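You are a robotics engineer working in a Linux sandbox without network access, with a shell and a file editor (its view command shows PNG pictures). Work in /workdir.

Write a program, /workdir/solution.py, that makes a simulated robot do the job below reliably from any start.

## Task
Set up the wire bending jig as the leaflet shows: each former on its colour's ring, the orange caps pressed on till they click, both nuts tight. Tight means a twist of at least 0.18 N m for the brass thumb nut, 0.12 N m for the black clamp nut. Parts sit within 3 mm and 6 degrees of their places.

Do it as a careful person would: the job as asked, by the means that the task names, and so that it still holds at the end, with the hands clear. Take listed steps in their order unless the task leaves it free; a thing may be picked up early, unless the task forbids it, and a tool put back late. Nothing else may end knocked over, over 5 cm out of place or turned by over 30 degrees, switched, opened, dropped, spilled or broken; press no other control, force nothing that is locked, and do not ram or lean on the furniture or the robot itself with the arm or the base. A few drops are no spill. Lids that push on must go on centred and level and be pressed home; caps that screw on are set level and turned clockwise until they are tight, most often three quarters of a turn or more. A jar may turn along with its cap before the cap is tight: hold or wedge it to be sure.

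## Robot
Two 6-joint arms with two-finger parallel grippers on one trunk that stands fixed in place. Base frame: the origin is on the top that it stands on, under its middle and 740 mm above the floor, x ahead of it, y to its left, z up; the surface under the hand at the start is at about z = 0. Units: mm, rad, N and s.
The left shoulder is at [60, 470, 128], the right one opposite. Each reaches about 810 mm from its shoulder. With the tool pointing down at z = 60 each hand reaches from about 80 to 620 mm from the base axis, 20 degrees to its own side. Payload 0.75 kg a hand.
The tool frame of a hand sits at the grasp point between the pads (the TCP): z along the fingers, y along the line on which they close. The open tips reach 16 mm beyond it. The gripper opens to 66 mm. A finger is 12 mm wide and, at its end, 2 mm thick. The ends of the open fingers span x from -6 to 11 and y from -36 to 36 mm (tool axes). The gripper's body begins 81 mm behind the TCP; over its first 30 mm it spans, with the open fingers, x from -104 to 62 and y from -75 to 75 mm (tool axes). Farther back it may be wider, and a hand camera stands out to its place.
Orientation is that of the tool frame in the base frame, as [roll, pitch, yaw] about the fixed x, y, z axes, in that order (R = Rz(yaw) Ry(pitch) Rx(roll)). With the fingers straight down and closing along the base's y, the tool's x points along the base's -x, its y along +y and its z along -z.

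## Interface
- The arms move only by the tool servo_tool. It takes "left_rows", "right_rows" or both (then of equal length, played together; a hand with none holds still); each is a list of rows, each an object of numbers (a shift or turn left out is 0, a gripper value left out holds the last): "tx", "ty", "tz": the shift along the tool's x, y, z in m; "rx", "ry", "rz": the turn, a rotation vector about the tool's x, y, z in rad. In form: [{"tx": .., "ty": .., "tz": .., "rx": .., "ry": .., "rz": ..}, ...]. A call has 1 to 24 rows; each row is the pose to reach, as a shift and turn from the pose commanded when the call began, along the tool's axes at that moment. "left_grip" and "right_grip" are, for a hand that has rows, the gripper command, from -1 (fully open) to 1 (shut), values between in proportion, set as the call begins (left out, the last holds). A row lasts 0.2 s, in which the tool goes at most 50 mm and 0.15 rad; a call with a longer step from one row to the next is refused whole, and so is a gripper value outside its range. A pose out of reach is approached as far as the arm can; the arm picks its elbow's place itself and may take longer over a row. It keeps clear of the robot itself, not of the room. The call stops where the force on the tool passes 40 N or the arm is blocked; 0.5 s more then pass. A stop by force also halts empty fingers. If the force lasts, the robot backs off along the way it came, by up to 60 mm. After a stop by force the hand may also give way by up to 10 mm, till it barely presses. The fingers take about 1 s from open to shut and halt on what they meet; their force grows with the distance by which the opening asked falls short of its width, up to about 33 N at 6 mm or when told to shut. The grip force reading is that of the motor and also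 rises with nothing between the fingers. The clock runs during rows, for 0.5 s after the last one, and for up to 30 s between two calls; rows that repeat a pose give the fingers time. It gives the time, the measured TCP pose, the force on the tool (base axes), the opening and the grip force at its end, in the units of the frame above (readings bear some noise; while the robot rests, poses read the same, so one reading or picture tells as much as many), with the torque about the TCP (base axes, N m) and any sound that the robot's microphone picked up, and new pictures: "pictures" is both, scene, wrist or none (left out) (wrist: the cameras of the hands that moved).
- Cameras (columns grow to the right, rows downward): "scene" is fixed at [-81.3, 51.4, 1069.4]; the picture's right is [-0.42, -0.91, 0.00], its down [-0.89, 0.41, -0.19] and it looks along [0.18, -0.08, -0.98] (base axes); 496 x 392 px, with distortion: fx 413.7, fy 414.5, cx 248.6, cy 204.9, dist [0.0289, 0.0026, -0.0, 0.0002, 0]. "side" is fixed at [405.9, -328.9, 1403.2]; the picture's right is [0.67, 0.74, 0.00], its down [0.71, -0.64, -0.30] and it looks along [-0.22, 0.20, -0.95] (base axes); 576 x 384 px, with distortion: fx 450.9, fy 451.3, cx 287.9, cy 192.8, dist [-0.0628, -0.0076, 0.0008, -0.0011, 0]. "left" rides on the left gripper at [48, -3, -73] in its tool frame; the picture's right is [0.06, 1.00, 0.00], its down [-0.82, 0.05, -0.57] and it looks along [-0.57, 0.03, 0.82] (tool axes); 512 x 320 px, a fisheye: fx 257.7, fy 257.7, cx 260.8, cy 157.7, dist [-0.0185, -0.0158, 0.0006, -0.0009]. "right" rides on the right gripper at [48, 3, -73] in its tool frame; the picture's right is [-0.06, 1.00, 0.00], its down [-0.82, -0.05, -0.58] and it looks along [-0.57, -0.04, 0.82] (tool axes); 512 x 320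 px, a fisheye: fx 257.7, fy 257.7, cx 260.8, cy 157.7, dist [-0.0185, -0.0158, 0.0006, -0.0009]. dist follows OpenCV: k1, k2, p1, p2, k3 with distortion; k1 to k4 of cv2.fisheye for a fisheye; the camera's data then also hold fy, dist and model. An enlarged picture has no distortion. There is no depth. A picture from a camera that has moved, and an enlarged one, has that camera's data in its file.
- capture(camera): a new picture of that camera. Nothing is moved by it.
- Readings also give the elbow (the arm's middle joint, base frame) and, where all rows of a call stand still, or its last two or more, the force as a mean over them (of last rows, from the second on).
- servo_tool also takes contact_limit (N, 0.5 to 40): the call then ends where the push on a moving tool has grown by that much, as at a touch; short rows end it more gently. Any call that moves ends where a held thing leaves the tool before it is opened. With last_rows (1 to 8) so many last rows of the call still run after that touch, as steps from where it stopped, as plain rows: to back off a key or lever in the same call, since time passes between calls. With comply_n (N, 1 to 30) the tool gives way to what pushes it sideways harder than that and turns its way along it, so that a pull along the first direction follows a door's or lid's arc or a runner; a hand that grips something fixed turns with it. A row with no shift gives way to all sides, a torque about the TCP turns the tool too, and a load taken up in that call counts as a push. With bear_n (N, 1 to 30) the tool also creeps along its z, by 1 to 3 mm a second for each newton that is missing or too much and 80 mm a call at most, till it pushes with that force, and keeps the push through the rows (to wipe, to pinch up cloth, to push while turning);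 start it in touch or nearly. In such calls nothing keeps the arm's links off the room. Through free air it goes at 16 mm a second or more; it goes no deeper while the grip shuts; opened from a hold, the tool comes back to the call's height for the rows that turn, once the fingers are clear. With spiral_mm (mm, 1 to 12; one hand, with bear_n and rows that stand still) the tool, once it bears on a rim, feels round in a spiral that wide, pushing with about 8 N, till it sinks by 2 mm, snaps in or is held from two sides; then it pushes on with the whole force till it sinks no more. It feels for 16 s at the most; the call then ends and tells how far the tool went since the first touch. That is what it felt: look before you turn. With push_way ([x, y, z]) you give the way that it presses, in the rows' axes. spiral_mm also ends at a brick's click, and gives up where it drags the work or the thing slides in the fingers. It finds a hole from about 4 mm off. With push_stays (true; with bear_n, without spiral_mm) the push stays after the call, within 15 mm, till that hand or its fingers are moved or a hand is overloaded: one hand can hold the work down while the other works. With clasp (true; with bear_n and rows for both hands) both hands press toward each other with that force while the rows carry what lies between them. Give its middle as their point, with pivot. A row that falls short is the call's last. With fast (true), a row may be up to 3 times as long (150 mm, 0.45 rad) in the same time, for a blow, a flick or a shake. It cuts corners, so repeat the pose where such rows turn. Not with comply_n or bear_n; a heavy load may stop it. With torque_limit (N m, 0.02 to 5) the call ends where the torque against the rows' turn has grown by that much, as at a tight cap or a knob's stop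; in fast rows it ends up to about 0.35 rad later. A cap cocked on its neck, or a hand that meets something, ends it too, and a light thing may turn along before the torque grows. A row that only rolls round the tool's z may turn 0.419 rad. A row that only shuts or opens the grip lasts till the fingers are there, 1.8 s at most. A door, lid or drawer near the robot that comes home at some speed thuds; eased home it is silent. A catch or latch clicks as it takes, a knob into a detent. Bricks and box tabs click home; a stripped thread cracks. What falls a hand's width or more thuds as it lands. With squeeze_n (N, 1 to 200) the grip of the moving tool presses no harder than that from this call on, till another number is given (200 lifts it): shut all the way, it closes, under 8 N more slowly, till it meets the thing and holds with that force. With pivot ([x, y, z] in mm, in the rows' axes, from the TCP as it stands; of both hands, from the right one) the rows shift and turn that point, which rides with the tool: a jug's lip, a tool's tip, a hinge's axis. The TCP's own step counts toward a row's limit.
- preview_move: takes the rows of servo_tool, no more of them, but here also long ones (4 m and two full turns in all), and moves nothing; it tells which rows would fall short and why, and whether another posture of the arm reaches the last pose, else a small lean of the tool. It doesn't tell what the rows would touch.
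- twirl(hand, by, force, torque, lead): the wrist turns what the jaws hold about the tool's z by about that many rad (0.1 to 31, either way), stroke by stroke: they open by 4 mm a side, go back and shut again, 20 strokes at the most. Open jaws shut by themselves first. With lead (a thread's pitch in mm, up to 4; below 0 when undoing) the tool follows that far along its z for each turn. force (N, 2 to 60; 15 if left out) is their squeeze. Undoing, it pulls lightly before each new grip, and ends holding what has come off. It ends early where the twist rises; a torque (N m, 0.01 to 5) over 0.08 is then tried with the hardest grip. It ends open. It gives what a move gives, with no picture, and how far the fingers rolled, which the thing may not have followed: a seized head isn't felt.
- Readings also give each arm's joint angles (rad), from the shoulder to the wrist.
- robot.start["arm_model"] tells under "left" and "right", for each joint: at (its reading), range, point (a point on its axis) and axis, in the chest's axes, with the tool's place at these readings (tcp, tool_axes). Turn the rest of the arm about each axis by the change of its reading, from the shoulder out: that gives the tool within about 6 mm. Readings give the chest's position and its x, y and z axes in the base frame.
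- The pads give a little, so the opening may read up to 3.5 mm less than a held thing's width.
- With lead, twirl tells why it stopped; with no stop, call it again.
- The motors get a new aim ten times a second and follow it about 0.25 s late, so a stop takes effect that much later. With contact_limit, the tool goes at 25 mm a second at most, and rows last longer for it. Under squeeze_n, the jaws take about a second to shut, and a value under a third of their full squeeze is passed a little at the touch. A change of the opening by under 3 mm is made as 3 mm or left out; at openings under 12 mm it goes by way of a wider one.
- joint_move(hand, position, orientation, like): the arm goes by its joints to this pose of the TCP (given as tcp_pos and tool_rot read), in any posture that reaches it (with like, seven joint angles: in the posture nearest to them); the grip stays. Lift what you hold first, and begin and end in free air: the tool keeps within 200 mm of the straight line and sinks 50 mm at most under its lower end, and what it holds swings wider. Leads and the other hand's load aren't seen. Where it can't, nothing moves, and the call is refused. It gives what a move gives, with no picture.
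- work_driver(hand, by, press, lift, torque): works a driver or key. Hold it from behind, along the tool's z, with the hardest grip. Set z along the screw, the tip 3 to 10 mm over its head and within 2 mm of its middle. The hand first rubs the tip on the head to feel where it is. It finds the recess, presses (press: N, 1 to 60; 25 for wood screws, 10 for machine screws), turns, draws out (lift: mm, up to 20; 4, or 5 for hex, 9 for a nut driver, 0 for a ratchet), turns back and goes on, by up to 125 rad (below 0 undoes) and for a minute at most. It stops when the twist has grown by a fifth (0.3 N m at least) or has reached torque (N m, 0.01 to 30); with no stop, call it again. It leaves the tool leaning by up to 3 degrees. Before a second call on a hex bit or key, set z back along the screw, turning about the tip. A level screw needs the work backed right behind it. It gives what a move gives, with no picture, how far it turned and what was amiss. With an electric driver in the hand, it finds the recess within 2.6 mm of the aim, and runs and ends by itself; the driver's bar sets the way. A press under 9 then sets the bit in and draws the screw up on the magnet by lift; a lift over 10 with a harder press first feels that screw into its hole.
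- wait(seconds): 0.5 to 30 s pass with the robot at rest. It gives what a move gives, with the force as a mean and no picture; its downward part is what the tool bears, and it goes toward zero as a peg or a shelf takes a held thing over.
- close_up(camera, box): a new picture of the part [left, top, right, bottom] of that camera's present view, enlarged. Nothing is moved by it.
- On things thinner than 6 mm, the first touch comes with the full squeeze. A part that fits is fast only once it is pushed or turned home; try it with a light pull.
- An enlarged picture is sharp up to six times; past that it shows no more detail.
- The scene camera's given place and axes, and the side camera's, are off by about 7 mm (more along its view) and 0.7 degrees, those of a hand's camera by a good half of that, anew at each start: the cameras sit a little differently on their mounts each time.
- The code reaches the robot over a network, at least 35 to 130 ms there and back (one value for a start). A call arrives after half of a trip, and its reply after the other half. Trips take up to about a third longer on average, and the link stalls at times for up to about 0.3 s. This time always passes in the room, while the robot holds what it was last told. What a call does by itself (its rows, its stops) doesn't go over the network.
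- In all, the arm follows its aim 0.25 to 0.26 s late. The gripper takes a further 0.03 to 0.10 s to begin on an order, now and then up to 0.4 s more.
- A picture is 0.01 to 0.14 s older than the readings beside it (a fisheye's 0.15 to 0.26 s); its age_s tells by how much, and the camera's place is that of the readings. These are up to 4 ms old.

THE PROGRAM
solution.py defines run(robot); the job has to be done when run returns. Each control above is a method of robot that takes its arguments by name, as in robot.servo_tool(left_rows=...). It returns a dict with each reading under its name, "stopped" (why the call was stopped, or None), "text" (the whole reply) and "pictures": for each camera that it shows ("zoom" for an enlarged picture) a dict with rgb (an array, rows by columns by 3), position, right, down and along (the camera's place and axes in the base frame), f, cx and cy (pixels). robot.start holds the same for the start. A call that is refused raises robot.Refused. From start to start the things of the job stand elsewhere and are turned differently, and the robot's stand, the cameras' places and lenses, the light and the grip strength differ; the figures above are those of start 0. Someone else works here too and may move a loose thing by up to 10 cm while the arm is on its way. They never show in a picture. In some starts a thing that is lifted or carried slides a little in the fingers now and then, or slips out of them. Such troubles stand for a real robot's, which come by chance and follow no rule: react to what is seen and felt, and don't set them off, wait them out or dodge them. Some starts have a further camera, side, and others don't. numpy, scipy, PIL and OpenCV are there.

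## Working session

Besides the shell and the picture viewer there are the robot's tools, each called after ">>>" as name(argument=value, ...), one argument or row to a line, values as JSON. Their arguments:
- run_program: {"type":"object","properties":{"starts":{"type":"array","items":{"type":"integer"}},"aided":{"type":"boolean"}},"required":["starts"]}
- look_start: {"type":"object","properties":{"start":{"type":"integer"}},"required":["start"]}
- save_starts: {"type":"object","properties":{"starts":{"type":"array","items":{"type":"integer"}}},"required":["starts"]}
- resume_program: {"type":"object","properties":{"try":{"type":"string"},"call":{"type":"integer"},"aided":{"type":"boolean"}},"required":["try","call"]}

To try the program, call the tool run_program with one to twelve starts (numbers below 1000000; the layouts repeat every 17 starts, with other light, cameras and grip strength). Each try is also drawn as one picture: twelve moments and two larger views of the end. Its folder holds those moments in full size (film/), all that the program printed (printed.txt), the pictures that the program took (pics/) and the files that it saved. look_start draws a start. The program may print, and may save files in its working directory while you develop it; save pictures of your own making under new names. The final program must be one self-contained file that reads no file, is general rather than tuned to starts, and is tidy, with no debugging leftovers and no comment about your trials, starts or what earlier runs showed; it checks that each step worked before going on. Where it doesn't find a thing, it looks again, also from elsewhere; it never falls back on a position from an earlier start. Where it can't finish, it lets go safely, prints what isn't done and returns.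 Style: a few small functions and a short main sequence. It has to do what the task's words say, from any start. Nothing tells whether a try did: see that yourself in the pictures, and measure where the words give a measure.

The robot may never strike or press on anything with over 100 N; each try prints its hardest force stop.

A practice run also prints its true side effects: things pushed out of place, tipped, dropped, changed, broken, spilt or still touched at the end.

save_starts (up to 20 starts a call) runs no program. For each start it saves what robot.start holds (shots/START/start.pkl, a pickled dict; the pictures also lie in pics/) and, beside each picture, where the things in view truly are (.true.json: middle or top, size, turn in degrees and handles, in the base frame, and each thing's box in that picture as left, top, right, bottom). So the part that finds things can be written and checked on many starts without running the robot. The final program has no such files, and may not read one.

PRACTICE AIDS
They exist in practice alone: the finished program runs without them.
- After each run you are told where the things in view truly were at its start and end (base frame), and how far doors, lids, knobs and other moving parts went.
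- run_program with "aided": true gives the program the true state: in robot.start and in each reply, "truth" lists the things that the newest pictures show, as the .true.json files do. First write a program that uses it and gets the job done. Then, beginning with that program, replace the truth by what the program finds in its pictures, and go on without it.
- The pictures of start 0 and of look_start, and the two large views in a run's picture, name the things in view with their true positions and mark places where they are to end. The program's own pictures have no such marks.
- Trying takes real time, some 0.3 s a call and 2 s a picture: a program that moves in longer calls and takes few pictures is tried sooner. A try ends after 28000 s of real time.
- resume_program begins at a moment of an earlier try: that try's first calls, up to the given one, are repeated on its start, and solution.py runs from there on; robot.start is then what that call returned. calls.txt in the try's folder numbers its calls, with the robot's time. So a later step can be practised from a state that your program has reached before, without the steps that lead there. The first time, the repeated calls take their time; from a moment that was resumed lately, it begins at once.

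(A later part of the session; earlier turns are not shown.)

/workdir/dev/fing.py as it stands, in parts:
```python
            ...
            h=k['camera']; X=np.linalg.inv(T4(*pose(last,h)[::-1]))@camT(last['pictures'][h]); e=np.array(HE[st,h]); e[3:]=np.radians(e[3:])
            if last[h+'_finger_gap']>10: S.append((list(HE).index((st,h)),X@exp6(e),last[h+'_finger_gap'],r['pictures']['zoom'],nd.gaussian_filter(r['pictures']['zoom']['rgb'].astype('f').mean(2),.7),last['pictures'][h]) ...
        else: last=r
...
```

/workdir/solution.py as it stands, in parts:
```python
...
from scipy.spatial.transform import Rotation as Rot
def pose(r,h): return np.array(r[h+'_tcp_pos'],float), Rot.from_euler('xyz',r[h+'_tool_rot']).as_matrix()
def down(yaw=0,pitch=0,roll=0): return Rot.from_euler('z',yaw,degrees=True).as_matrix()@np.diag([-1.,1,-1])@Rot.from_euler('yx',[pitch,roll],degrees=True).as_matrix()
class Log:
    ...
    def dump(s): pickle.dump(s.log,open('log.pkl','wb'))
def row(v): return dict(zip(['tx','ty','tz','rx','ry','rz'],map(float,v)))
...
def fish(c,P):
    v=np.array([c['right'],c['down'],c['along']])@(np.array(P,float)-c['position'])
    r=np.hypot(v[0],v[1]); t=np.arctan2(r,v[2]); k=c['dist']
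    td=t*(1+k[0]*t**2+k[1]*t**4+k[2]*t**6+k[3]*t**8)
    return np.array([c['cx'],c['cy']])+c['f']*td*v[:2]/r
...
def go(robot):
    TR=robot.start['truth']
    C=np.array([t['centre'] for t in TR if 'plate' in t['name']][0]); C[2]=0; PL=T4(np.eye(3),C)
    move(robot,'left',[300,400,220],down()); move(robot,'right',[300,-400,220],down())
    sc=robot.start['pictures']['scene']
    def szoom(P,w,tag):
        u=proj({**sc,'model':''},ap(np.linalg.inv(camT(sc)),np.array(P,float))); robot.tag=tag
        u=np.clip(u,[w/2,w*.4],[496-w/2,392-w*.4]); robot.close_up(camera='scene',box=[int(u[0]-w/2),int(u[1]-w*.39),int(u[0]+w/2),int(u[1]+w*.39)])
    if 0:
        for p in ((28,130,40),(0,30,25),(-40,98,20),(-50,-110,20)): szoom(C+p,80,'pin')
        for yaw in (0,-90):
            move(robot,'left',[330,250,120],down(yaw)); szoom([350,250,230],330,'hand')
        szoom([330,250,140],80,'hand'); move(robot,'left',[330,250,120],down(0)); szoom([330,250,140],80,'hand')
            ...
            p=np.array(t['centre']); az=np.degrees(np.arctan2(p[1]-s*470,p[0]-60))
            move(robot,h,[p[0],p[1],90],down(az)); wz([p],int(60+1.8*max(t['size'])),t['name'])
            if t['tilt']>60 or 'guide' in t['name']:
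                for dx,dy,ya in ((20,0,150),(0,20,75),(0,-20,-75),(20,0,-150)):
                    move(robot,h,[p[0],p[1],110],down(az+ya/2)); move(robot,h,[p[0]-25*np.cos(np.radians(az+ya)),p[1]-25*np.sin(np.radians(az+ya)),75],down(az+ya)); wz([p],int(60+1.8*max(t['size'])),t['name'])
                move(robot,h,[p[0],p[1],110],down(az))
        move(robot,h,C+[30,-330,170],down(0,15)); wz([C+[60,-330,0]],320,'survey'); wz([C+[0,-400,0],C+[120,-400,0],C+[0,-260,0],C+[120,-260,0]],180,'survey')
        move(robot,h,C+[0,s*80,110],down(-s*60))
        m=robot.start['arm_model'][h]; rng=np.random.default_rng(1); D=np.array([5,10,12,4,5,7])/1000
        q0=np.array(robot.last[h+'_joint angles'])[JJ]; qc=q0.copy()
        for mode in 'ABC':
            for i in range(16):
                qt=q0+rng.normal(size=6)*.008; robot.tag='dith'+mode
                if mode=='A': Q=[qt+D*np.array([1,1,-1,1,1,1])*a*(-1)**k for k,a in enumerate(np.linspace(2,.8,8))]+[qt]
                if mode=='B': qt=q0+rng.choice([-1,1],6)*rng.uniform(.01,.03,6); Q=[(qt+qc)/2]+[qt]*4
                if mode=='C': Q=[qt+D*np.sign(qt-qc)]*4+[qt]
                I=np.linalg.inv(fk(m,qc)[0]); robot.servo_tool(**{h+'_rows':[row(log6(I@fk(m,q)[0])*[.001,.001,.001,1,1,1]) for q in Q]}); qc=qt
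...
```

View /workdir/dev/v.png

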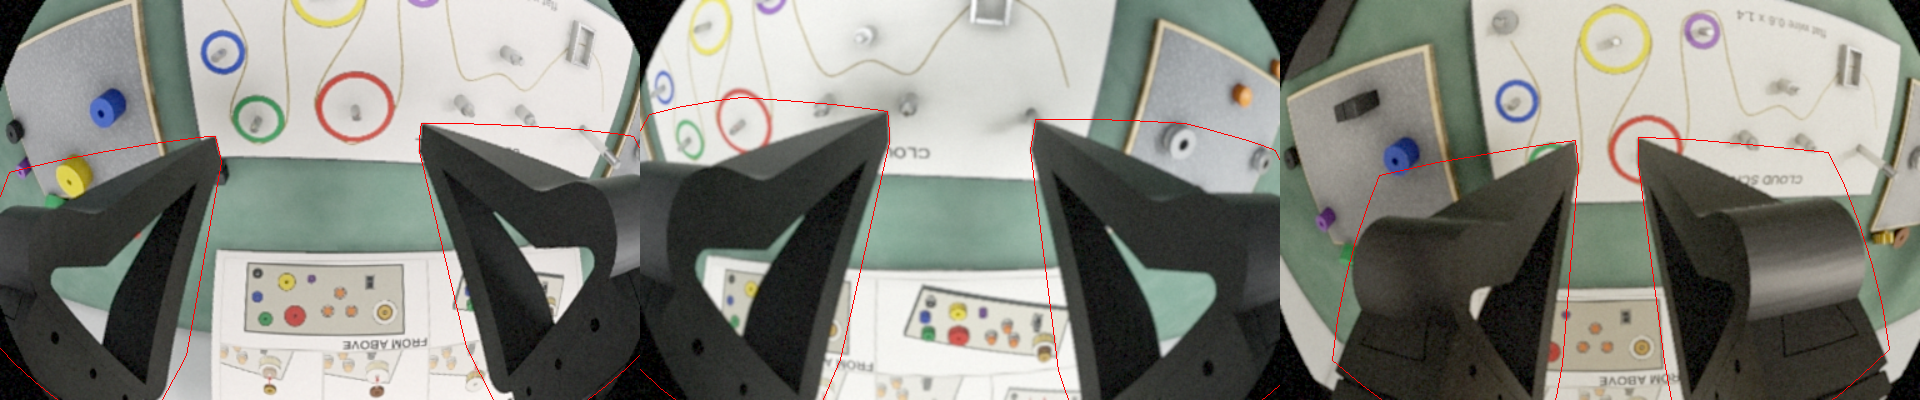

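```bash
cd /workdir; mkdir -p src
cat > src/a_base.py <<'E'
"""Sets up the wire bending jig in the leaflet's order.

Lengths are in mm and angles in rad. Poses are 4 x 4 matrices in the bench frame, whose origin lies
on the table under the middle of the jig plate. Each arm learns where its hand and camera truly are
from its views of the plate; parts are found by fitting their shapes to the hand cameras' pictures.
"""
from dataclasses import dataclass, field
from functools import cached_property, lru_cache
from itertools import product

import cv2
import numpy as np
from numpy.linalg import inv, norm
from scipy import ndimage
from scipy.interpolate import CubicSpline
from scipy.spatial.transform import Rotation

# ---------------------------------------------------------------- geometry

X, Y, Z = np.eye(3)


class Setback(Exception):
    """A step did not work and has to be tried anew."""


def unit(v):
    return v / np.maximum(norm(v, axis=-1, keepdims=True), 1e-9)


def dot(a, b):
    return (a * b).sum(-1)


def angle(a, b):
    return np.arccos(np.clip(dot(unit(a), unit(b)), -1, 1))


def heading(a):
    return np.stack([np.cos(a), np.sin(a), np.zeros_like(a)], -1)


def frame(origin=(0, 0, 0), axes=np.eye(3)):
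    origin = np.asarray(origin, float)
    pose = np.zeros(np.broadcast_shapes(origin.shape[:-1], axes.shape[:-2]) + (4, 4))
    pose[..., :3, :3], pose[..., :3, 3], pose[..., 3, 3] = axes, origin, 1
    return pose


def turn(vector):
    """The pose that turns by a rotation vector."""
    vector = np.array(vector, float)
    return frame(axes=Rotation.from_rotvec(vector.reshape(-1, 3)).as_matrix().reshape(vector.shape + (3,)))


def to_pose(step):
    """The pose for six numbers: a shift and a rotation vector."""
    return frame(step[..., :3]) @ turn(step[..., 3:])


def to_step(pose):
    vector = Rotation.from_matrix(pose[..., :3, :3].reshape(-1, 3, 3)).as_rotvec()
    return np.concatenate([pose[..., :3, 3], vector.reshape(pose.shape[:-2] + (3,))], -1)


def rotate(pose, vectors):
    return vectors @ np.swapaxes(pose[..., :3, :3], -1, -2)


def apply(pose, points):
    return rotate(pose, points) + (pose[..., None, :3, 3] if pose.ndim > 2 else pose[:3, 3])


def downward(place, yaw, pitch=0.0, roll=0.0):
    """A tool pose with the fingers down and the camera looking ahead along the yaw."""
    return frame(place) @ turn(yaw * Z) @ turn((np.pi + pitch) * Y) @ turn(roll * X)


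def robust_step(slopes, misses, scales, prior, pull):
    """Solves slopes @ step = misses despite outliers; the prior draws the step toward pull."""
    step = np.zeros(slopes.shape[1])
    for scale in scales:
        weighted = slopes.T / (1 + ((slopes @ step - misses) / scale) ** 2) ** 2
        information = weighted @ slopes
        step = np.linalg.solve(information + prior, weighted @ misses + prior @ pull)
    return step, information


# ---------------------------------------------------------------- the jig and its parts

SHEET = 15.0
SHEET_HALF = np.array([75.0, 170.0])
RINGS = {"red former": (36, -62, 23.3), "green former": (46, -126, 15.8), "blue former": (-2, -146, 12.8),
         "yellow former": (-38, -82, 19.3), "purple former": (-46, -28, 9.8)}
AXLES = [(24, 8), (-16, 33), (24, 58)]
SPINDLE, STUD, SOCKET = (28, 130), (-56, -148), (-40, 98)
PRINTED_WIRE = [[(6.5, 149.1), (-9.8, 141.2), (-25.4, 132.1), (-33.4, 123.3), (-38.7, 112.4)],
                [(-25.9, 82), (-16.4, 74.6), (-0.8, 66), (4.3, 62.6), (8, 57.8), (7.7, 52.2), (1.9, 40.9),
                 (0.1, 35.2), (0.8, 29.7), (6.3, 18.1), (8.3, 12.6), (7.5, 7.2), (2.8, 2.9), (-8.7, -2.5),
                 (-31, -10.3)]]


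E
cat > src/b_sight.py <<'E'
# ---------------------------------------------------------------- pictures

TIP = np.array([2.6, 0.0, 16.0])
FINGER_END = np.array([(8.66, 7.15, -16), (5, 1.43, 0), (5, -0.07, 0), (-5, -0.07, 0), (-10.38, 1.38, -16)])
FINGER_OUTLINE = np.array([(-28, 3.5, -66), (-5.5, -0.4, 0.5), (5.3, -0.4, 0.5), (5.3, 1.9, 0.5), (15, 16, -40),
                           (24, 15, -52), (25, 27, -53), (10, 45, -80), (-20, 5, -90)])


def both_fingers(points, gap):
    """Points given from one fingertip, as they lie on each finger in the tool frame."""
    return [(points + TIP + gap / 2 * Y) * [1, side, 1] for side in (1, -1)]


def along_line(corners, fractions):
    return np.concatenate([a + np.outer(fractions, b - a) for a, b in zip(corners, corners[1:])])


def sample(image, pixels):
    """The image's values at an array of pixel places."""
    flat = np.float32(pixels).reshape(-1, 2)
    padded = np.resize(flat, (len(flat) // 512 + 1, 512, 2))
    values = cv2.remap(image, padded, None, cv2.INTER_LINEAR, borderMode=cv2.BORDER_REPLICATE)
    return values.reshape((-1,) + image.shape[2:])[:len(flat)].reshape(pixels.shape[:-1] + image.shape[2:])


class Shot:
    """A hand camera's picture, with the camera's pose."""

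    def __init__(self, data, tool, mount, gap, white):
        self.data, self.pose, self.mount, self.gap = data, tool @ mount, mount, gap
        self.rgb = np.float32(data["rgb"] / (255 * white))
        self.fisheye = data.get("model") == "fisheye"
        self.middle = np.array([data["cx"], data["cy"]])

    @property
    def tool(self):
        return self.pose @ inv(self.mount)

    def pixels(self, points):
        """Where points given in the camera's frame show."""
        if self.fisheye:
            off = norm(points[..., :2], axis=-1) + 1e-9
            bearing = np.minimum(np.arctan2(off, points[..., 2]), 1.5)
            scale = bearing * np.polyval([*self.data["dist"][::-1], 1], bearing ** 2) / off
        else:
            scale = 1 / np.maximum(points[..., 2], 1)
        return self.middle + self.data["f"] * scale[..., None] * points[..., :2]

    def project(self, points):
        return self.pixels(apply(inv(self.pose), points))

    @cached_property
    def clear(self):
        """1 where the view is blocked neither by the fingers nor by the picture's rim."""
        mask = np.zeros(self.rgb.shape[:2], np.float32)
        mask[3:-3, 3:-3] = 1
        if self.fisheye:
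            mask *= cv2.circle(np.zeros_like(mask), tuple(map(int, self.middle)), 250, 1, -1)
        for outline in both_fingers(FINGER_OUTLINE, self.gap):
            points = along_line(np.vstack([outline, outline[:1]]), np.arange(8) / 8)
            cv2.fillPoly(mask, [np.int32(self.pixels(apply(inv(self.mount), points)))], 0)
        return cv2.erode(mask, np.ones((5, 5)))

    def shows(self, pixels):
        return sample(self.clear, pixels) > 0.9

    def across(self, pose, points, tangents):
        """For edge points of a body at a pose: pixels, edge normals and their response to a move of the body."""
        moved = inv(self.pose) @ pose @ to_pose(np.vstack([np.zeros(6), 1e-4 * np.eye(6)]))
        pixels = self.pixels(apply(moved, points))
        normals = unit(self.pixels(apply(moved[0], points + 0.1 * tangents)) - pixels[0])[:, ::-1] * [1, -1]
        return pixels[0], normals, dot(pixels[1:] - pixels[0], normals).T / 1e-4


def profiles(image, pixels, normals, offsets):
    """The image's values across each edge point, averaged a little along the edge."""
    lines = pixels[:, None] + offsets[:, None] * normals[:, None]
    return sum(sample(image, lines + side * normals[:, None, ::-1] * [1, -1]) for side in (-1.2, 0, 1.2)) / 3


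def peaks(response, offsets):
    """The offset and height of each row's peak; a peak at the row's end has no height."""
    rows, best = np.arange(len(response)), response.argmax(1)
    inner = np.clip(best, 1, len(offsets) - 2)
    before, at, after = (response[rows, inner + k] for k in (-1, 0, 1))
    shift = np.clip(0.5 * (before - after) / np.minimum(before - 2 * at + after, -1e-9), -1, 1)
    return offsets[inner] + shift * (offsets[1] - offsets[0]), at * (best == inner)


def brightening(image, pixels, normals, reach, lines=False):
    """The offset and strength of the steepest rise (for lines: the deepest dip) across each edge point."""
    offsets = np.arange(-reach - 3, reach + 3.01, 0.5)
    values = profiles(image, pixels, normals, offsets)
    response = np.where(np.reshape(lines, (-1, 1)), 7.5 * ndimage.gaussian_filter1d(values, 2.5, order=2),
                        2 * ndimage.gaussian_filter1d(values, 1.5, order=1))
    return peaks(response[:, 6:-6], offsets[6:-6])


@lru_cache
def sheet_marks():
    """Points on the sheet's border (sort 0), rings (1) and printed wire (2), with their tangents."""
    marks = []
    for out in (X, -X, Y, -Y):
        side = np.cross(Z, out)
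        reach, length = abs(out[:2]) @ SHEET_HALF, abs(side[:2]) @ SHEET_HALF
        marks += [(reach * out + s * side, side, 0) for s in np.arange(3 - length, length - 2, 3)]
    for x, y, radius in RINGS.values():
        for out, side in product(heading(np.arange(0, 2 * np.pi, 3 / radius)), (1, -1)):
            marks.append(([x, y, 0] + (radius + 2.1 * side) * out, side * np.cross(out, Z), 1))
    for wire in PRINTED_WIRE:
        run = np.r_[0, np.cumsum(norm(np.diff(wire, axis=0), axis=1))]
        curve = CubicSpline(run, np.c_[wire, 0 * run])
        marks += [(curve(s), unit(curve(s, 1)), 2) for s in np.arange(0, run[-1], 2)]
    points, tangents, sorts = map(np.array, zip(*marks))
    return points + SHEET * Z, tangents, sorts


def track_plate(shot, reaches, doubt, cover=None):
    """Corrects the shot's pose by the plate's print. Returns how far off the tool may still be, in mm."""
    points, tangents, sorts = sheet_marks()
    image = shot.rgb.min(2) / np.percentile(shot.rgb.min(2), 95)
    visible = shot.clear if cover is None else shot.clear * (1 - cover)
    tool = believed = shot.tool
    points, tangents = apply(inv(tool), points), rotate(inv(tool), tangents)
    prior = np.diag(np.repeat([0.3, 60], 3) ** 2) / doubt ** 2
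    for reach in reaches:
        pixels, normals, slopes = shot.across(tool, points, tangents)
        misses, strength = brightening(image, pixels, normals, reach, sorts == 2)
        seen = (sample(visible, pixels) > 0.9) & ((sorts == 0) | (reach < 10))
        used = seen & (strength > 0.025) & (sample(visible, pixels + misses[:, None] * normals) > 0.9)
        step, information = robust_step(slopes[used], misses[used], np.geomspace(reach, max(0.3, reach / 12), 7),
                                        prior, to_step(inv(tool) @ believed))
        tool = tool @ to_pose(step)
    agreeing = (abs(slopes @ step - misses)[used] < 0.8).sum()
    if agreeing < max(70, 0.45 * seen.sum()):
        return np.inf
    shot.pose = believed @ inv(tool) @ shot.pose
    return np.sqrt(np.trace(inv(information + 1e-6 * np.eye(6))[:3, :3]))


def table_grid(low, high, pitch, height):
    xs, ys = (np.arange(a, b, pitch) for a, b in zip(low, high))
    return np.stack(np.broadcast_arrays(xs[:, None], ys, float(height)), -1)


def spot_plate(shot):
    """The plate's rough pose: where a bright sheet of its size lies on darker ground."""
    grid = table_grid((-400, -500), (400, 500), 4, SHEET)
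    pattern = np.float32((abs(table_grid((-96, -188), (97, 189), 4, 0)[..., :2]) < SHEET_HALF).all(-1))
    pattern -= pattern.mean()
    light = np.clip(shot.rgb.min(2) / np.percentile(shot.rgb.min(2), 95), 0.35, 0.75) - 0.55
    best, plate = -np.inf, None
    for yaw in np.radians(np.arange(-30, 31, 3)):
        middle = frame([280, 0, 0]) @ turn(yaw * Z)
        match = cv2.filter2D(sample(light * shot.clear, shot.project(apply(middle, grid))), -1, pattern)
        if match.max() > best:
            best, plate = match.max(), middle @ frame(grid.reshape(-1, 3)[match.argmax()] - SHEET * Z)
    return plate


def sheet_colour(shot):
    """The tint that the white sheet has in this camera."""
    pixels = shot.project(table_grid(-SHEET_HALF + 5, SHEET_HALF - 4, 5, SHEET))
    colours = sample(np.float32(shot.data["rgb"]), pixels)[shot.shows(pixels)]
    colours = colours[colours.max(1) <= max(245, np.percentile(colours.max(1), 30))]
    return np.median(colours / (colours.mean(1, keepdims=True) + 1e-6), 0)


def fit_mount(shots):
    """The camera's pose in the tool frame, from the outline of the fingertips; None if it doesn't show."""
    change = np.eye(4)
    prior = np.diag(np.repeat([0.05, 1500], 3) ** 2)
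    for reach in (60, 50, 35, 20, 10, 5, 3, 3):
        found = []
        for shot in shots:
            image = np.log(shot.rgb.mean(2) + 0.15)
            for outline, side in zip(both_fingers(FINGER_END, shot.gap), (1, -1)):
                long_edges = np.repeat([True, False, True, True], 12)
                points = along_line(outline, np.linspace(0.12, 0.88, 12))[long_edges]
                tangents = side * np.repeat(unit(outline[:-1] - outline[1:]), 12, 0)[long_edges]
                pixels, normals, slopes = shot.across(shot.tool @ change, points, tangents)
                misses, strength = brightening(image, pixels, normals, reach)
                found.append(np.c_[slopes, misses][strength > 0.03])
        found = np.vstack(found)
        step, _ = robust_step(found[:, :6], found[:, 6], np.geomspace(reach, reach / 4, 6), prior, -to_step(change))
        change = change @ to_pose(step)
    agreeing = (abs(found[:, :6] @ step - found[:, 6]) < 1.5).sum()
    return inv(change) @ shots[0].mount if agreeing > 40 * len(shots) else None


E
cat > src/d_arm.py <<'E'
# ---------------------------------------------------------------- the arms

JOINT_LOW = np.array([-2.2, -1.3, 0.2, -2.2, 0.35, -2.95])
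JOINT_HIGH = np.array([2.2, 1.36, 2.8, 2.2, 2.12, 2.95])
FRICTION = np.array([5.3, 8.8, 6.2, 1.6, 1.5, 4.1]) / 1000
STIFFNESS = np.array([43, 265, 227, 10.4, 37, 10.4]) * 1000
ERROR_SPREAD = np.r_[[0.05] * 6, 0.03, 0.03, 0.02, 0.02, 25, 25, 8, 0.015, 0.015, 0.05, [0.7] * 3, [0.005] * 3]
OPEN = 66.0
TRAVEL_HEIGHT = 112.0


class Arm:
    """One arm with its camera. Its joints are reckoned from the tool's pose as the motors read it."""

    def __init__(self, robot, name):
        self.robot, self.name, self.side = robot, name, 1 if name == "left" else -1
        model = robot.start["arm_model"][name]
        links = np.array([*np.array(model["point"])[[1, 3, 5]], model["tcp"]])
        self.shoulder = links[0] + robot.start["chest position"]
        self.lengths = norm(np.diff(links, axis=0), axis=1)
        self.base = frame(self.shoulder)
        self.errors, self.views, self.rest = np.zeros(len(ERROR_SPREAD)), [], np.zeros(6)
        self.white = np.ones(3)
        self.read(robot.start)
        self.aim = self.joints
        camera = robot.start["pictures"][name]
        axes = Rotation.from_matrix(np.c_[camera["right"], camera["down"], camera["along"]]).as_matrix()
        self.mount = inv(self.forward(self.joints)) @ frame(camera["position"] - self.shoulder, axes)

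    def read(self, reply):
        axes = Rotation.from_euler("xyz", reply[self.name + "_tool_rot"]).as_matrix()
        self.joints = self.backward(frame(reply[self.name + "_tcp_pos"] - self.shoulder, axes))
        self.gap, self.reply = reply[self.name + "_finger_gap"], reply
        return reply

    def elbow_and_wrist(self, q):
        out, upper, fore = heading(q[..., 0]), q[..., 1:2], q[..., 1:2] + q[..., 2:3]
        elbow = self.lengths[0] * (out * np.sin(upper) + Z * np.cos(upper))
        return elbow, elbow + self.lengths[1] * (out * np.sin(fore) + Z * np.cos(fore))

    def forward(self, q):
        """The tool's pose from the shoulder, for an arm without errors."""
        pose = frame(self.elbow_and_wrist(q)[1]) @ turn(q[..., :1] * Z) @ turn((q[..., 1:2] + q[..., 2:3]) * Y)
        return pose @ turn(q[..., 3:4] * Z) @ turn(q[..., 4:5] * Y) @ turn(q[..., 5:] * Z) @ frame(self.lengths[2] * Z)

    def backward(self, pose):
        upper, fore, hand = self.lengths
        wrist = pose[..., :3, 3] - hand * pose[..., :3, 2]
        swing = np.arctan2(wrist[..., 1], wrist[..., 0])
        bend = np.arccos(np.clip((dot(wrist, wrist) - upper ** 2 - fore ** 2) / (2 * upper * fore), -1, 1))
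        lean = angle(wrist, Z) - np.arctan2(fore * np.sin(bend), upper + fore * np.cos(bend))
        r = turn(-(lean + bend)[..., None] * Y) @ turn(-swing[..., None] * Z) @ pose
        return np.stack([swing, lean, bend, np.arctan2(r[..., 1, 2], r[..., 0, 2]), angle(r[..., :3, 2], Z),
                         np.arctan2(r[..., 2, 1], -r[..., 2, 0])], -1)

    def bent(self, q, errors):
        """What the joints are truly off by: their offsets and their sag under the arm's weight."""
        upper, fore = np.sin(q[..., 1]), np.sin(q[..., 1] + q[..., 2])
        pitch = np.cos(q[..., 1] + q[..., 2]) * np.sin(q[..., 4]) + fore * np.cos(q[..., 3]) * np.cos(q[..., 4])
        load = np.stack([upper + 0.55 * fore, fore, -fore * np.sin(q[..., 3]) * np.sin(q[..., 4]), pitch], -1)
        return errors[..., :6] + (errors[..., 6:10] * load) @ np.eye(6)[1:5]

    def modelled(self, q, errors):
        arm = self.forward(q + self.bent(q, errors))
        return self.base @ to_pose(errors[..., 10:16]) @ arm @ to_pose(errors[..., 16:])

    def unexplained(self, q):
        """What the model missed at the latest view of the plate; it fades away from that posture."""
        near = np.exp(-(norm(q - self.views[-1][0], axis=-1) / 0.5) ** 4) if self.views else 0 * q[..., 0]
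        return to_pose(near[..., None] * self.rest)

    def pose_at(self, q):
        return self.modelled(q, self.errors) @ self.unexplained(q)

    @property
    def pose(self):
        return self.pose_at(self.joints)

    def joints_for(self, pose):
        target = inv(self.base @ to_pose(self.errors[10:16])) @ pose
        q = self.backward(target)
        for _ in range(2):
            q = self.backward(target @ inv(to_pose(self.errors[16:]) @ self.unexplained(q))) - self.bent(q, self.errors)
        q[..., 5] = (q[..., 5] + np.pi) % (2 * np.pi) - np.pi
        return q

    @property
    def foot(self):
        return apply(self.base, self.errors[10:13])

    def bearing(self, place):
        return np.arctan2(place[1] - self.foot[1], place[0] - self.foot[0])

    def learn(self, pose):
        """Fits the arm's errors anew, now that the tool has been seen at this pose."""
        self.views.append((self.joints, pose))
        q, seen = map(np.array, zip(*self.views[:12], *self.views[12:][-40:]))
        nudges = np.vstack([0 * ERROR_SPREAD, 1e-3 * np.diag(ERROR_SPREAD)])
        for _ in range(3 if len(q) < 6 else 1):
            misses = to_step(inv(self.modelled(q, (self.errors + nudges)[:, None])) @ seen) / np.repeat([0.5, 0.003], 3)
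            misses = misses.reshape(len(nudges), -1)
            step, _ = robust_step((misses[0] - misses[1:]).T / 1e-3, misses[0], (1e3, 6, 6), np.eye(len(ERROR_SPREAD)),
                                  -self.errors / ERROR_SPREAD)
            self.errors = self.errors + step * ERROR_SPREAD
        self.rest = to_step(inv(self.modelled(self.joints, self.errors)) @ pose)

    def look(self, place=None, width=0.0):
        """The camera's whole view, or an enlarged one that is about that wide around a place."""
        if place is None:
            data = self.robot.capture(camera=self.name)["pictures"][self.name]
        else:
            whole = Shot(self.robot.start["pictures"][self.name], self.pose, self.mount, self.gap, self.white)
            half = int(np.clip(whole.data["f"] * np.arctan(width / 2 / norm(place - whole.pose[:3, 3])), 28, 158))
            u, v = np.clip(whole.project(place), half, np.array(whole.rgb.shape[1::-1]) - half).astype(int).tolist()
            data = self.robot.close_up(camera=self.name, box=[u - half, v - half, u + half, v + half])["pictures"]["zoom"]
        return Shot(data, self.pose, self.mount, self.gap, self.white)

    def play(self, path, gap=None, **options):
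        """Commands a run of joint postures, one a row. Returns all that the robot reported."""
        report = ""
        if gap is not None:
            options[self.name + "_grip"] = float(np.clip(1 - 2 * gap / OPEN, -1, 1))
        for start in range(0, len(path), 24):
            postures = np.array(path[start:start + 24])
            steps = to_step(inv(self.forward(self.aim)) @ self.forward(postures)) / np.repeat([1000, 1], 3)
            rows = [dict(zip(("tx", "ty", "tz", "rx", "ry", "rz"), step.tolist())) for step in steps]
            reply = self.read(self.robot.servo_tool(**{self.name + "_rows": rows}, **options))
            report += reply["text"]
            self.aim = self.joints if reply["stopped"] else postures[-1]
            if reply["stopped"]:
                break
        return report

    def paced(self, corners, speed):
        """Rows along a line of postures, eased in and out, at about that many mm a row."""
        fine = np.vstack([along_line(np.array(corners), np.arange(6) / 6), corners[-1]])
        poses = self.forward(fine)
        steps = to_step(inv(poses[:-1]) @ poses[1:])
        run = np.r_[0, np.cumsum(np.maximum(norm(steps[:, :3], axis=1) / speed, norm(steps[:, 3:], axis=1) / 0.14))]
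        pace = np.r_[0.5, np.ones(max(int(np.ceil(run[-1] - 1)), 0)), 0.5]
        return [np.array([np.interp(s, run, joint) for joint in fine.T]) for s in np.cumsum(pace) / pace.sum() * run[-1]]

    def follow(self, corners, speed, gap=None):
        """Moves through free air, leading each joint by its friction so that it ends on its aim."""
        path = np.array(self.paced([self.aim, *corners], speed))
        led = path + FRICTION * np.clip(np.diff([self.joints, *path], axis=0) / 0.001, -1, 1)
        self.play([*led, led[-1], led[-1], path[-1]], gap)
        if self.reply["stopped"]:
            raise Setback(f"the {self.name} arm was stopped: {self.reply['stopped']}")
        lag = self.joints - self.aim
        self.aim = self.aim + lag - np.clip(0.6 * lag, -0.003, 0.003)

    def line(self, pose, speed=14.0, gap=None):
        """Moves the tool straight to a pose."""
        start = self.pose
        steps = np.outer(np.arange(1, 5) / 4, to_step(inv(start) @ pose))
        self.follow(self.joints_for(start @ to_pose(steps)), speed, gap)

    def travel(self, pose, gap=None):
        """Moves to a pose by way of a height that clears everything on the bench."""
        ends = np.array([self.pose, pose])
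        ends[:, 2, 3] = np.maximum(ends[:, 2, 3], TRAVEL_HEIGHT)
        way = self.pose_at(np.linspace(*self.joints_for(ends), 8))
        way[:, 2, 3] = np.linspace(*ends[:, 2, 3], 8)
        self.follow([*self.joints_for(way), self.joints_for(pose)], 36.0, gap)

    def settle(self, pose, tolerance=0.7):
        """Works the tool onto a nearby pose against the joints' friction."""
        for _ in range(4):
            miss = to_step(inv(pose @ frame(TIP)) @ self.pose @ frame(TIP))
            if norm(miss * [1, 1, 0.6, 30, 30, 30]) < tolerance:
                break
            self.follow([self.joints_for(pose)], 14.0)

    def grip(self, gap, **options):
        return self.play([self.aim] * 4, gap, **options)


E
cat > src/f_start.py <<'E'
# ---------------------------------------------------------------- getting to know the bench

def park(arm):
    arm.travel(downward(apply(arm.base, np.array([270, -30 * arm.side, 60])), 0.0))


def find_plate(arm):
    """Ties the arm's frame to the plate, looking from several places if need be."""
    for x, y in ((290, 70), (250, 150), (330, 0), (220, 20)):
        arm.travel(downward([x, arm.side * y - 40, 200], -0.3 * arm.side, 0.3), OPEN)
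        shot = arm.look()
        plate = spot_plate(shot)
        shot.pose = inv(plate) @ shot.pose
        if track_plate(shot, (25, 25, 15, 15, 8, 4, 3, 2, 2), 30) < 3:
            arm.base, arm.white = inv(plate) @ arm.base, sheet_colour(shot)
            arm.learn(shot.tool)
            return
    raise Setback("the jig plate was not found")


def find_mount(arm):
    """Measures how the camera sits on the hand, with the white sheet behind the fingertips."""
    for x, y in ((-35, 50), (-45, 20), (-25, 70)):
        arm.travel(downward([x, arm.side * y, 120], 0.0), 56)
        shots = [arm.look(apply(arm.pose, TIP), 90)]
        arm.grip(24)
        shots.append(arm.look(apply(arm.pose, TIP), 90))
        mount = fit_mount(shots)
        if mount is not None:
            arm.views = [(q, pose @ arm.mount @ inv(mount)) for q, pose in arm.views]
            arm.mount = mount
            return
    raise Setback(f"the {arm.name} fingertips were not seen")


def calibrate(arm):
    """Shows the arm the plate from many postures, so that it learns its errors."""
    find_plate(arm)
    find_mount(arm)
    for x, y, z, yaw, pitch, roll in ((-20, 90, 115, 0, 0, 0), (-20, 100, 125, 0.1, 0.45, 0), (-20, 110, 120, 0.7, -0.3, 0.3),
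                                      (-20, 110, 125, 1.5, 0, -0.4), (10, 110, 125, 2.7, 0, 0), (0, 200, 130, 1.6, 0.35, 0),
                                      (0, 290, 170, 1.5, 0, 0), (90, 330, 130, 1.8, 0, 0)):
        arm.travel(downward([x, arm.side * y, z], -arm.side * yaw, pitch, arm.side * roll), OPEN)
        shot = arm.look()
        if track_plate(shot, (20, 12, 8, 4, 3, 2, 2), 10) < 3:
            arm.learn(shot.tool)
    if len(arm.views) < 6:
        raise Setback(f"the {arm.name} camera saw too little of the plate")


E
cat > dev/hook.py <<'E'
# ---- dev hook
import pickle as _pk, time as _t, traceback as _tb, os as _os
cv2.setNumThreads(1)
class _Log:
    def __init__(s,robot):
        s.robot=robot; s.start=robot.start; s.Refused=robot.Refused; s.n=0; s.t=0; s.truth=robot.start.get('truth'); s.f=open('log.pkl','wb'); s.txt=open('dev.txt','w'); s.tag=''; s.k=0
        s.put('start',{a:b for a,b in robot.start.items() if a!='pictures'})
    def put(s,kind,d): _pk.dump((kind,s.n,s.tag,d),s.f); s.f.flush()
    def __getattr__(s,n):
        def f(**k):
            r=getattr(s.robot,n)(**k); s.n+=1; s.t=r.get('t',s.t)
            if r.get('truth') and r['pictures']: s.truth=r['truth']
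            s.put('call',(n,k,{a:b for a,b in r.items() if a!='pictures'}))
            ex=[l for l in r['text'].split('\n') if not l.startswith(('left_','right_','chest','t:','left joints','right joints','hardest','stops so')) and 'times; it has' not in l and l.strip()]
            if (ex and n not in('capture','close_up')) or r['stopped']: D('  >>',n,r['stopped'],ex)
            return r
        return f
def D(*a):
    with np.printoptions(precision=2,suppress=True,linewidth=250):
        print(f'[{LOG.n} {LOG.t:.0f}s #{LOG.k}]',*[round(float(x),2) if isinstance(x,(float,np.floating)) else x for x in a],file=LOG.txt,flush=True)
_look=Arm.look
def _lk(self,place=None,width=0.):
    s=_look(self,place,width); LOG.k+=1
    LOG.put('shot',dict(k=LOG.k,data={**s.data,'rgb':cv2.imencode('.png',s.data['rgb'],[cv2.IMWRITE_PNG_COMPRESSION,1])[1]},tool=s.tool,mount=s.mount,gap=s.gap,white=self.white,arm=self.name,place=place,truth=LOG.truth))
    return s
Arm.look=_lk
_tp=track_plate
def track_plate(shot,*a,**k):
    b=shot.tool; r=_tp(shot,*a,**k); D('plate',r,to_step(inv(b)@shot.tool)*[1,1,1,57,57,57]); LOG.put('tracked',(LOG.k,shot.pose)); return r
_fm=fit_mount
def fit_mount(shots):
    m=_fm(shots); D('mount',None if m is None else to_step(inv(shots[0].mount)@m)*[1,1,1,57,57,57]); return m
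_run=run
def run(robot):
    global LOG
    LOG=_Log(robot); t0=_t.time()
    try: _run(LOG)
    except Exception: D(_tb.format_exc()); print('CRASH',_tb.format_exc()[-400:])
    print('real',round(_t.time()-t0),'cpu',round(_t.process_time()),'pics',LOG.k)
E
cat > dev/exp_collect.py <<'E'
def run(robot):
    arms=[Arm(robot,'left'),Arm(robot,'right')]
    TR=robot.start['truth']; C=np.array([t['centre'] for t in TR if 'plate' in t['name']][0]); C[2]=0
    park(arms[1])
    rng=np.random.default_rng(0)
    for arm in arms:
        robot.tag='cal'; calibrate(arm); D(arm.name,'errors',arm.errors/ERROR_SPREAD, 'foot',arm.foot+C)
        robot.tag='survey'
        for x,y,yaw in ((150,370,.15),(150,240,.4),(40,240,.6),(50,360,.3),(-60,220,.9),(-110,150,1.3)):
            p=np.array([x,arm.side*y,190.]); arm.travel(downward(p,arm.bearing(p),.1)); arm.look()
        names=[t['name'] for t in TR]; todo=[t for t in TR if 'plate' not in t['name'] and (t['centre'][1]-C[1])*arm.side>0]
        for t in todo:
            p=np.array(t['centre'])-C; robot.tag=t['name']
            b=arm.bearing(p); r=norm((p-arm.foot)[:2]); o=max(0,200-r)*heading(b)
            arm.travel(downward(p*[1,1,0]+o+[0,0,95],b)); arm.look(p,110)
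            for u in robot.truth:
                if u['name'] not in names and arm.side<0: names.append(u['name']); todo.append(u); D('new',u)
            arm.line(downward(p*[1,1,0]+o/2+[0,0,72],b+rng.choice([-1,1])*1.0)); arm.look(p,90)
        park(arm)
E
cat > build.sh <<'E'
#!/bin/bash
# ./build.sh            -> final program;  ./build.sh dev [extra.py] -> with logging hook
cd /workdir
if [ "$1" = dev ]; then (echo 'import os; os.environ["OPENBLAS_NUM_THREADS"]="1"'; cat src/*.py $2 dev/hook.py; cat dev/hook2.py 2>/dev/null) > solution.py; else cat src/*.py > solution.py; fi
cat src/*.py > dev/lib.py; python3 -c "import ast;ast.parse(open('solution.py').read())"
E
chmod +x build.sh; ./build.sh dev dev/exp_collect.py; cd dev; cat > t1.py <<'E'
import pickle,time,types; from lib import *; from show import grid
np.set_printoptions(precision=2,suppress=True,linewidth=200); ims=[]
for st in (4,7):
  L=pickle.load(open(f'../runs/004_start{st}/log.pkl','rb'))
  for h in ('left','right'):
    arm=Arm(types.SimpleNamespace(start=L[0][2]),h); sh=[]; t0=time.time()
    for n,k,r,t in L:
        if 'left_tcp_pos' in r: arm.read(r)
        if t=='cal' and h in r['pictures']:
            s=Shot(r['pictures'][h],arm.pose,arm.mount,arm.gap,arm.white)
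            if not arm.views:
                pl=spot_plate(s); s.pose=inv(pl)@s.pose; arm.base=inv(pl)@arm.base; print(to_step(pl))
            b=s.tool; q=track_plate(s,(25,25,15,15,8,4,3,2,2),30); arm.learn(s.tool)
            if len(arm.views)%6==1: print(round(q,2),to_step(inv(b)@s.tool),arm.rest, abs(arm.joints_for(arm.pose)-arm.joints).max().round(4), sheet_colour(s))
        if t=='fing' and n=='close_up' and k['camera']==h and 10<arm.gap<60: sh.append(Shot(r['pictures']['zoom'],arm.pose,arm.mount,arm.gap,arm.white))
        if t=='fing' and h in r['pictures'] and arm.gap>(50 if st==4 else 10): w=(r['pictures'][h],arm.gap)
    m=fit_mount(sh); print('mount',None if m is None else to_step(inv(arm.mount)@m),time.time()-t0)
    s=Shot(w[0],arm.pose,m if m is not None else arm.mount,w[1],arm.white); im=(255*s.rgb**.6).astype('uint8'); im[cv2.Canny(np.uint8(s.clear*255),50,100)>0]=(255,0,0); ims.append(im)
grid(ims,2)
E
python3 t1.py
```

```text
[263.18 -15.14   0.     0.     0.    -0.05]
0.86 [-0.6  -4.06  2.97 -0.04 -0.02  0.03] [-0. -0. -0. -0. -0.  0.] 0.0 [1.01 1.01 0.98]
0.4 [-0.11  0.07  0.32 -0.    0.    0.  ] [-0.04 -0.02  0.04  0.    0.    0.  ] 0.0 [1.01 1.02 0.97]
1.01 [-1.32 -0.83  0.71  0.   -0.01  0.  ] [-0.51 -0.36  0.65  0.   -0.    0.  ] 0.0 [1.01 1.01 0.98]
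2.13 [-0.99 -2.7   1.53 -0.   -0.   -0.  ] [-0.53 -1.9   0.73 -0.   -0.   -0.  ] 0.0 [1.01 1.01 0.98]
0.65 [-0.2   0.01  0.04 -0.   -0.    0.  ] [-0.11  0.13  0.13  0.   -0.   -0.  ] 0.0 [1.01 1.01 0.98]
mount [ 0.07  5.15  6.4  -0.    0.   -0.  ] 2.891237258911133
[271.63  -3.14   0.     0.     0.    -0.1 ]
0.73 [10.08  7.06 -3.45  0.03 -0.07  0.02] [ 0.01  0.   -0.    0.   -0.    0.  ] 0.0 [1.03 1.   0.98]
0.38 [-0.37 -0.3   0.03 -0.    0.    0.  ] [-0.15 -0.14  0.04 -0.    0.    0.  ] 0.0 [1.03 1.   0.97]
0.81 [-1.08  1.06  0.29 -0.    0.01 -0.  ] [-0.53  0.51  0.23 -0.    0.   -0.  ] 0.0 [1.02 1.   0.98]
2.17 [-1.67  1.33  5.42 -0.01 -0.    0.  ] [-0.55  0.72  3.34 -0.   -0.    0.  ] 0.0 [1.02 1.   0.98]
0.65 [-0.03 -0.13 -0.24 -0.    0.    0.  ] [-0.06 -0.15 -0.32 -0.    0.    0.  ] 0.0 [1.03 1.   0.98]
mount [ 2.27  3.65 -0.66  0.    0.    0.  ] 2.8860104084014893
[ 228. -104.    0.    0.    0.    0.]
0.76 [-1.57  2.05 -2.07  0.    0.01  0.02] [-0.  0. -0.  0.  0.  0.] 0.0 [1.07 1.02 0.91]
0.41 [ 0.24  0.12  0.2  -0.    0.   -0.  ] [ 0.06 -0.    0.02  0.    0.   -0.  ] 0.0 [1.08 1.02 0.9 ]
0.84 [-0.15 -0.41  0.71  0.    0.    0.  ] [-0.07 -0.19  0.64  0.    0.    0.  ] 0.0 [1.07 1.02 0.91]
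2.0 [-1.66 -2.66  0.54 -0.   -0.   -0.  ] [-1.25 -1.93  0.56 -0.   -0.   -0.  ] 0.0 [1.05 1.01 0.94]
0.61 [-0.04  0.05 -0.13  0.   -0.   -0.  ] [-0.04  0.05 -0.12  0.   -0.   -0.  ] 0.0 [1.07 1.02 0.91]
mount [-1.54  2.82  0.61  0.    0.   -0.  ] 2.7184271812438965
[ 252. -100.    0.    0.    0.    0.]
0.78 [-16.06  -3.01  -5.95  -0.01   0.08  -0.05] [-0.01 -0.   -0.01 -0.    0.   -0.  ] 0.0 [1.04 1.02 0.94]
0.36 [-0.2  -0.13  0.01  0.    0.    0.  ] [-0.03 -0.1  -0.14  0.    0.    0.  ] 0.0 [1.04 1.02 0.94]
0.81 [-0.46 -0.13  0.64  0.01  0.01  0.  ] [-0.21 -0.06  0.57  0.    0.01  0.  ] 0.0 [1.04 1.01 0.94]
1.82 [-1.17  2.35  4.6  -0.   -0.    0.  ] [-0.56  1.72  2.92  0.   -0.    0.  ] 0.0 [1.04 1.01 0.95]
0.64 [ 0.19  0.29 -0.11  0.   -0.    0.  ] [ 0.16  0.25 -0.22  0.   -0.   -0.  ] 0.0 [1.04 1.02 0.94]
mount [-0.89  0.33 -5.18  0.   -0.   -0.  ] 2.6023685932159424
```

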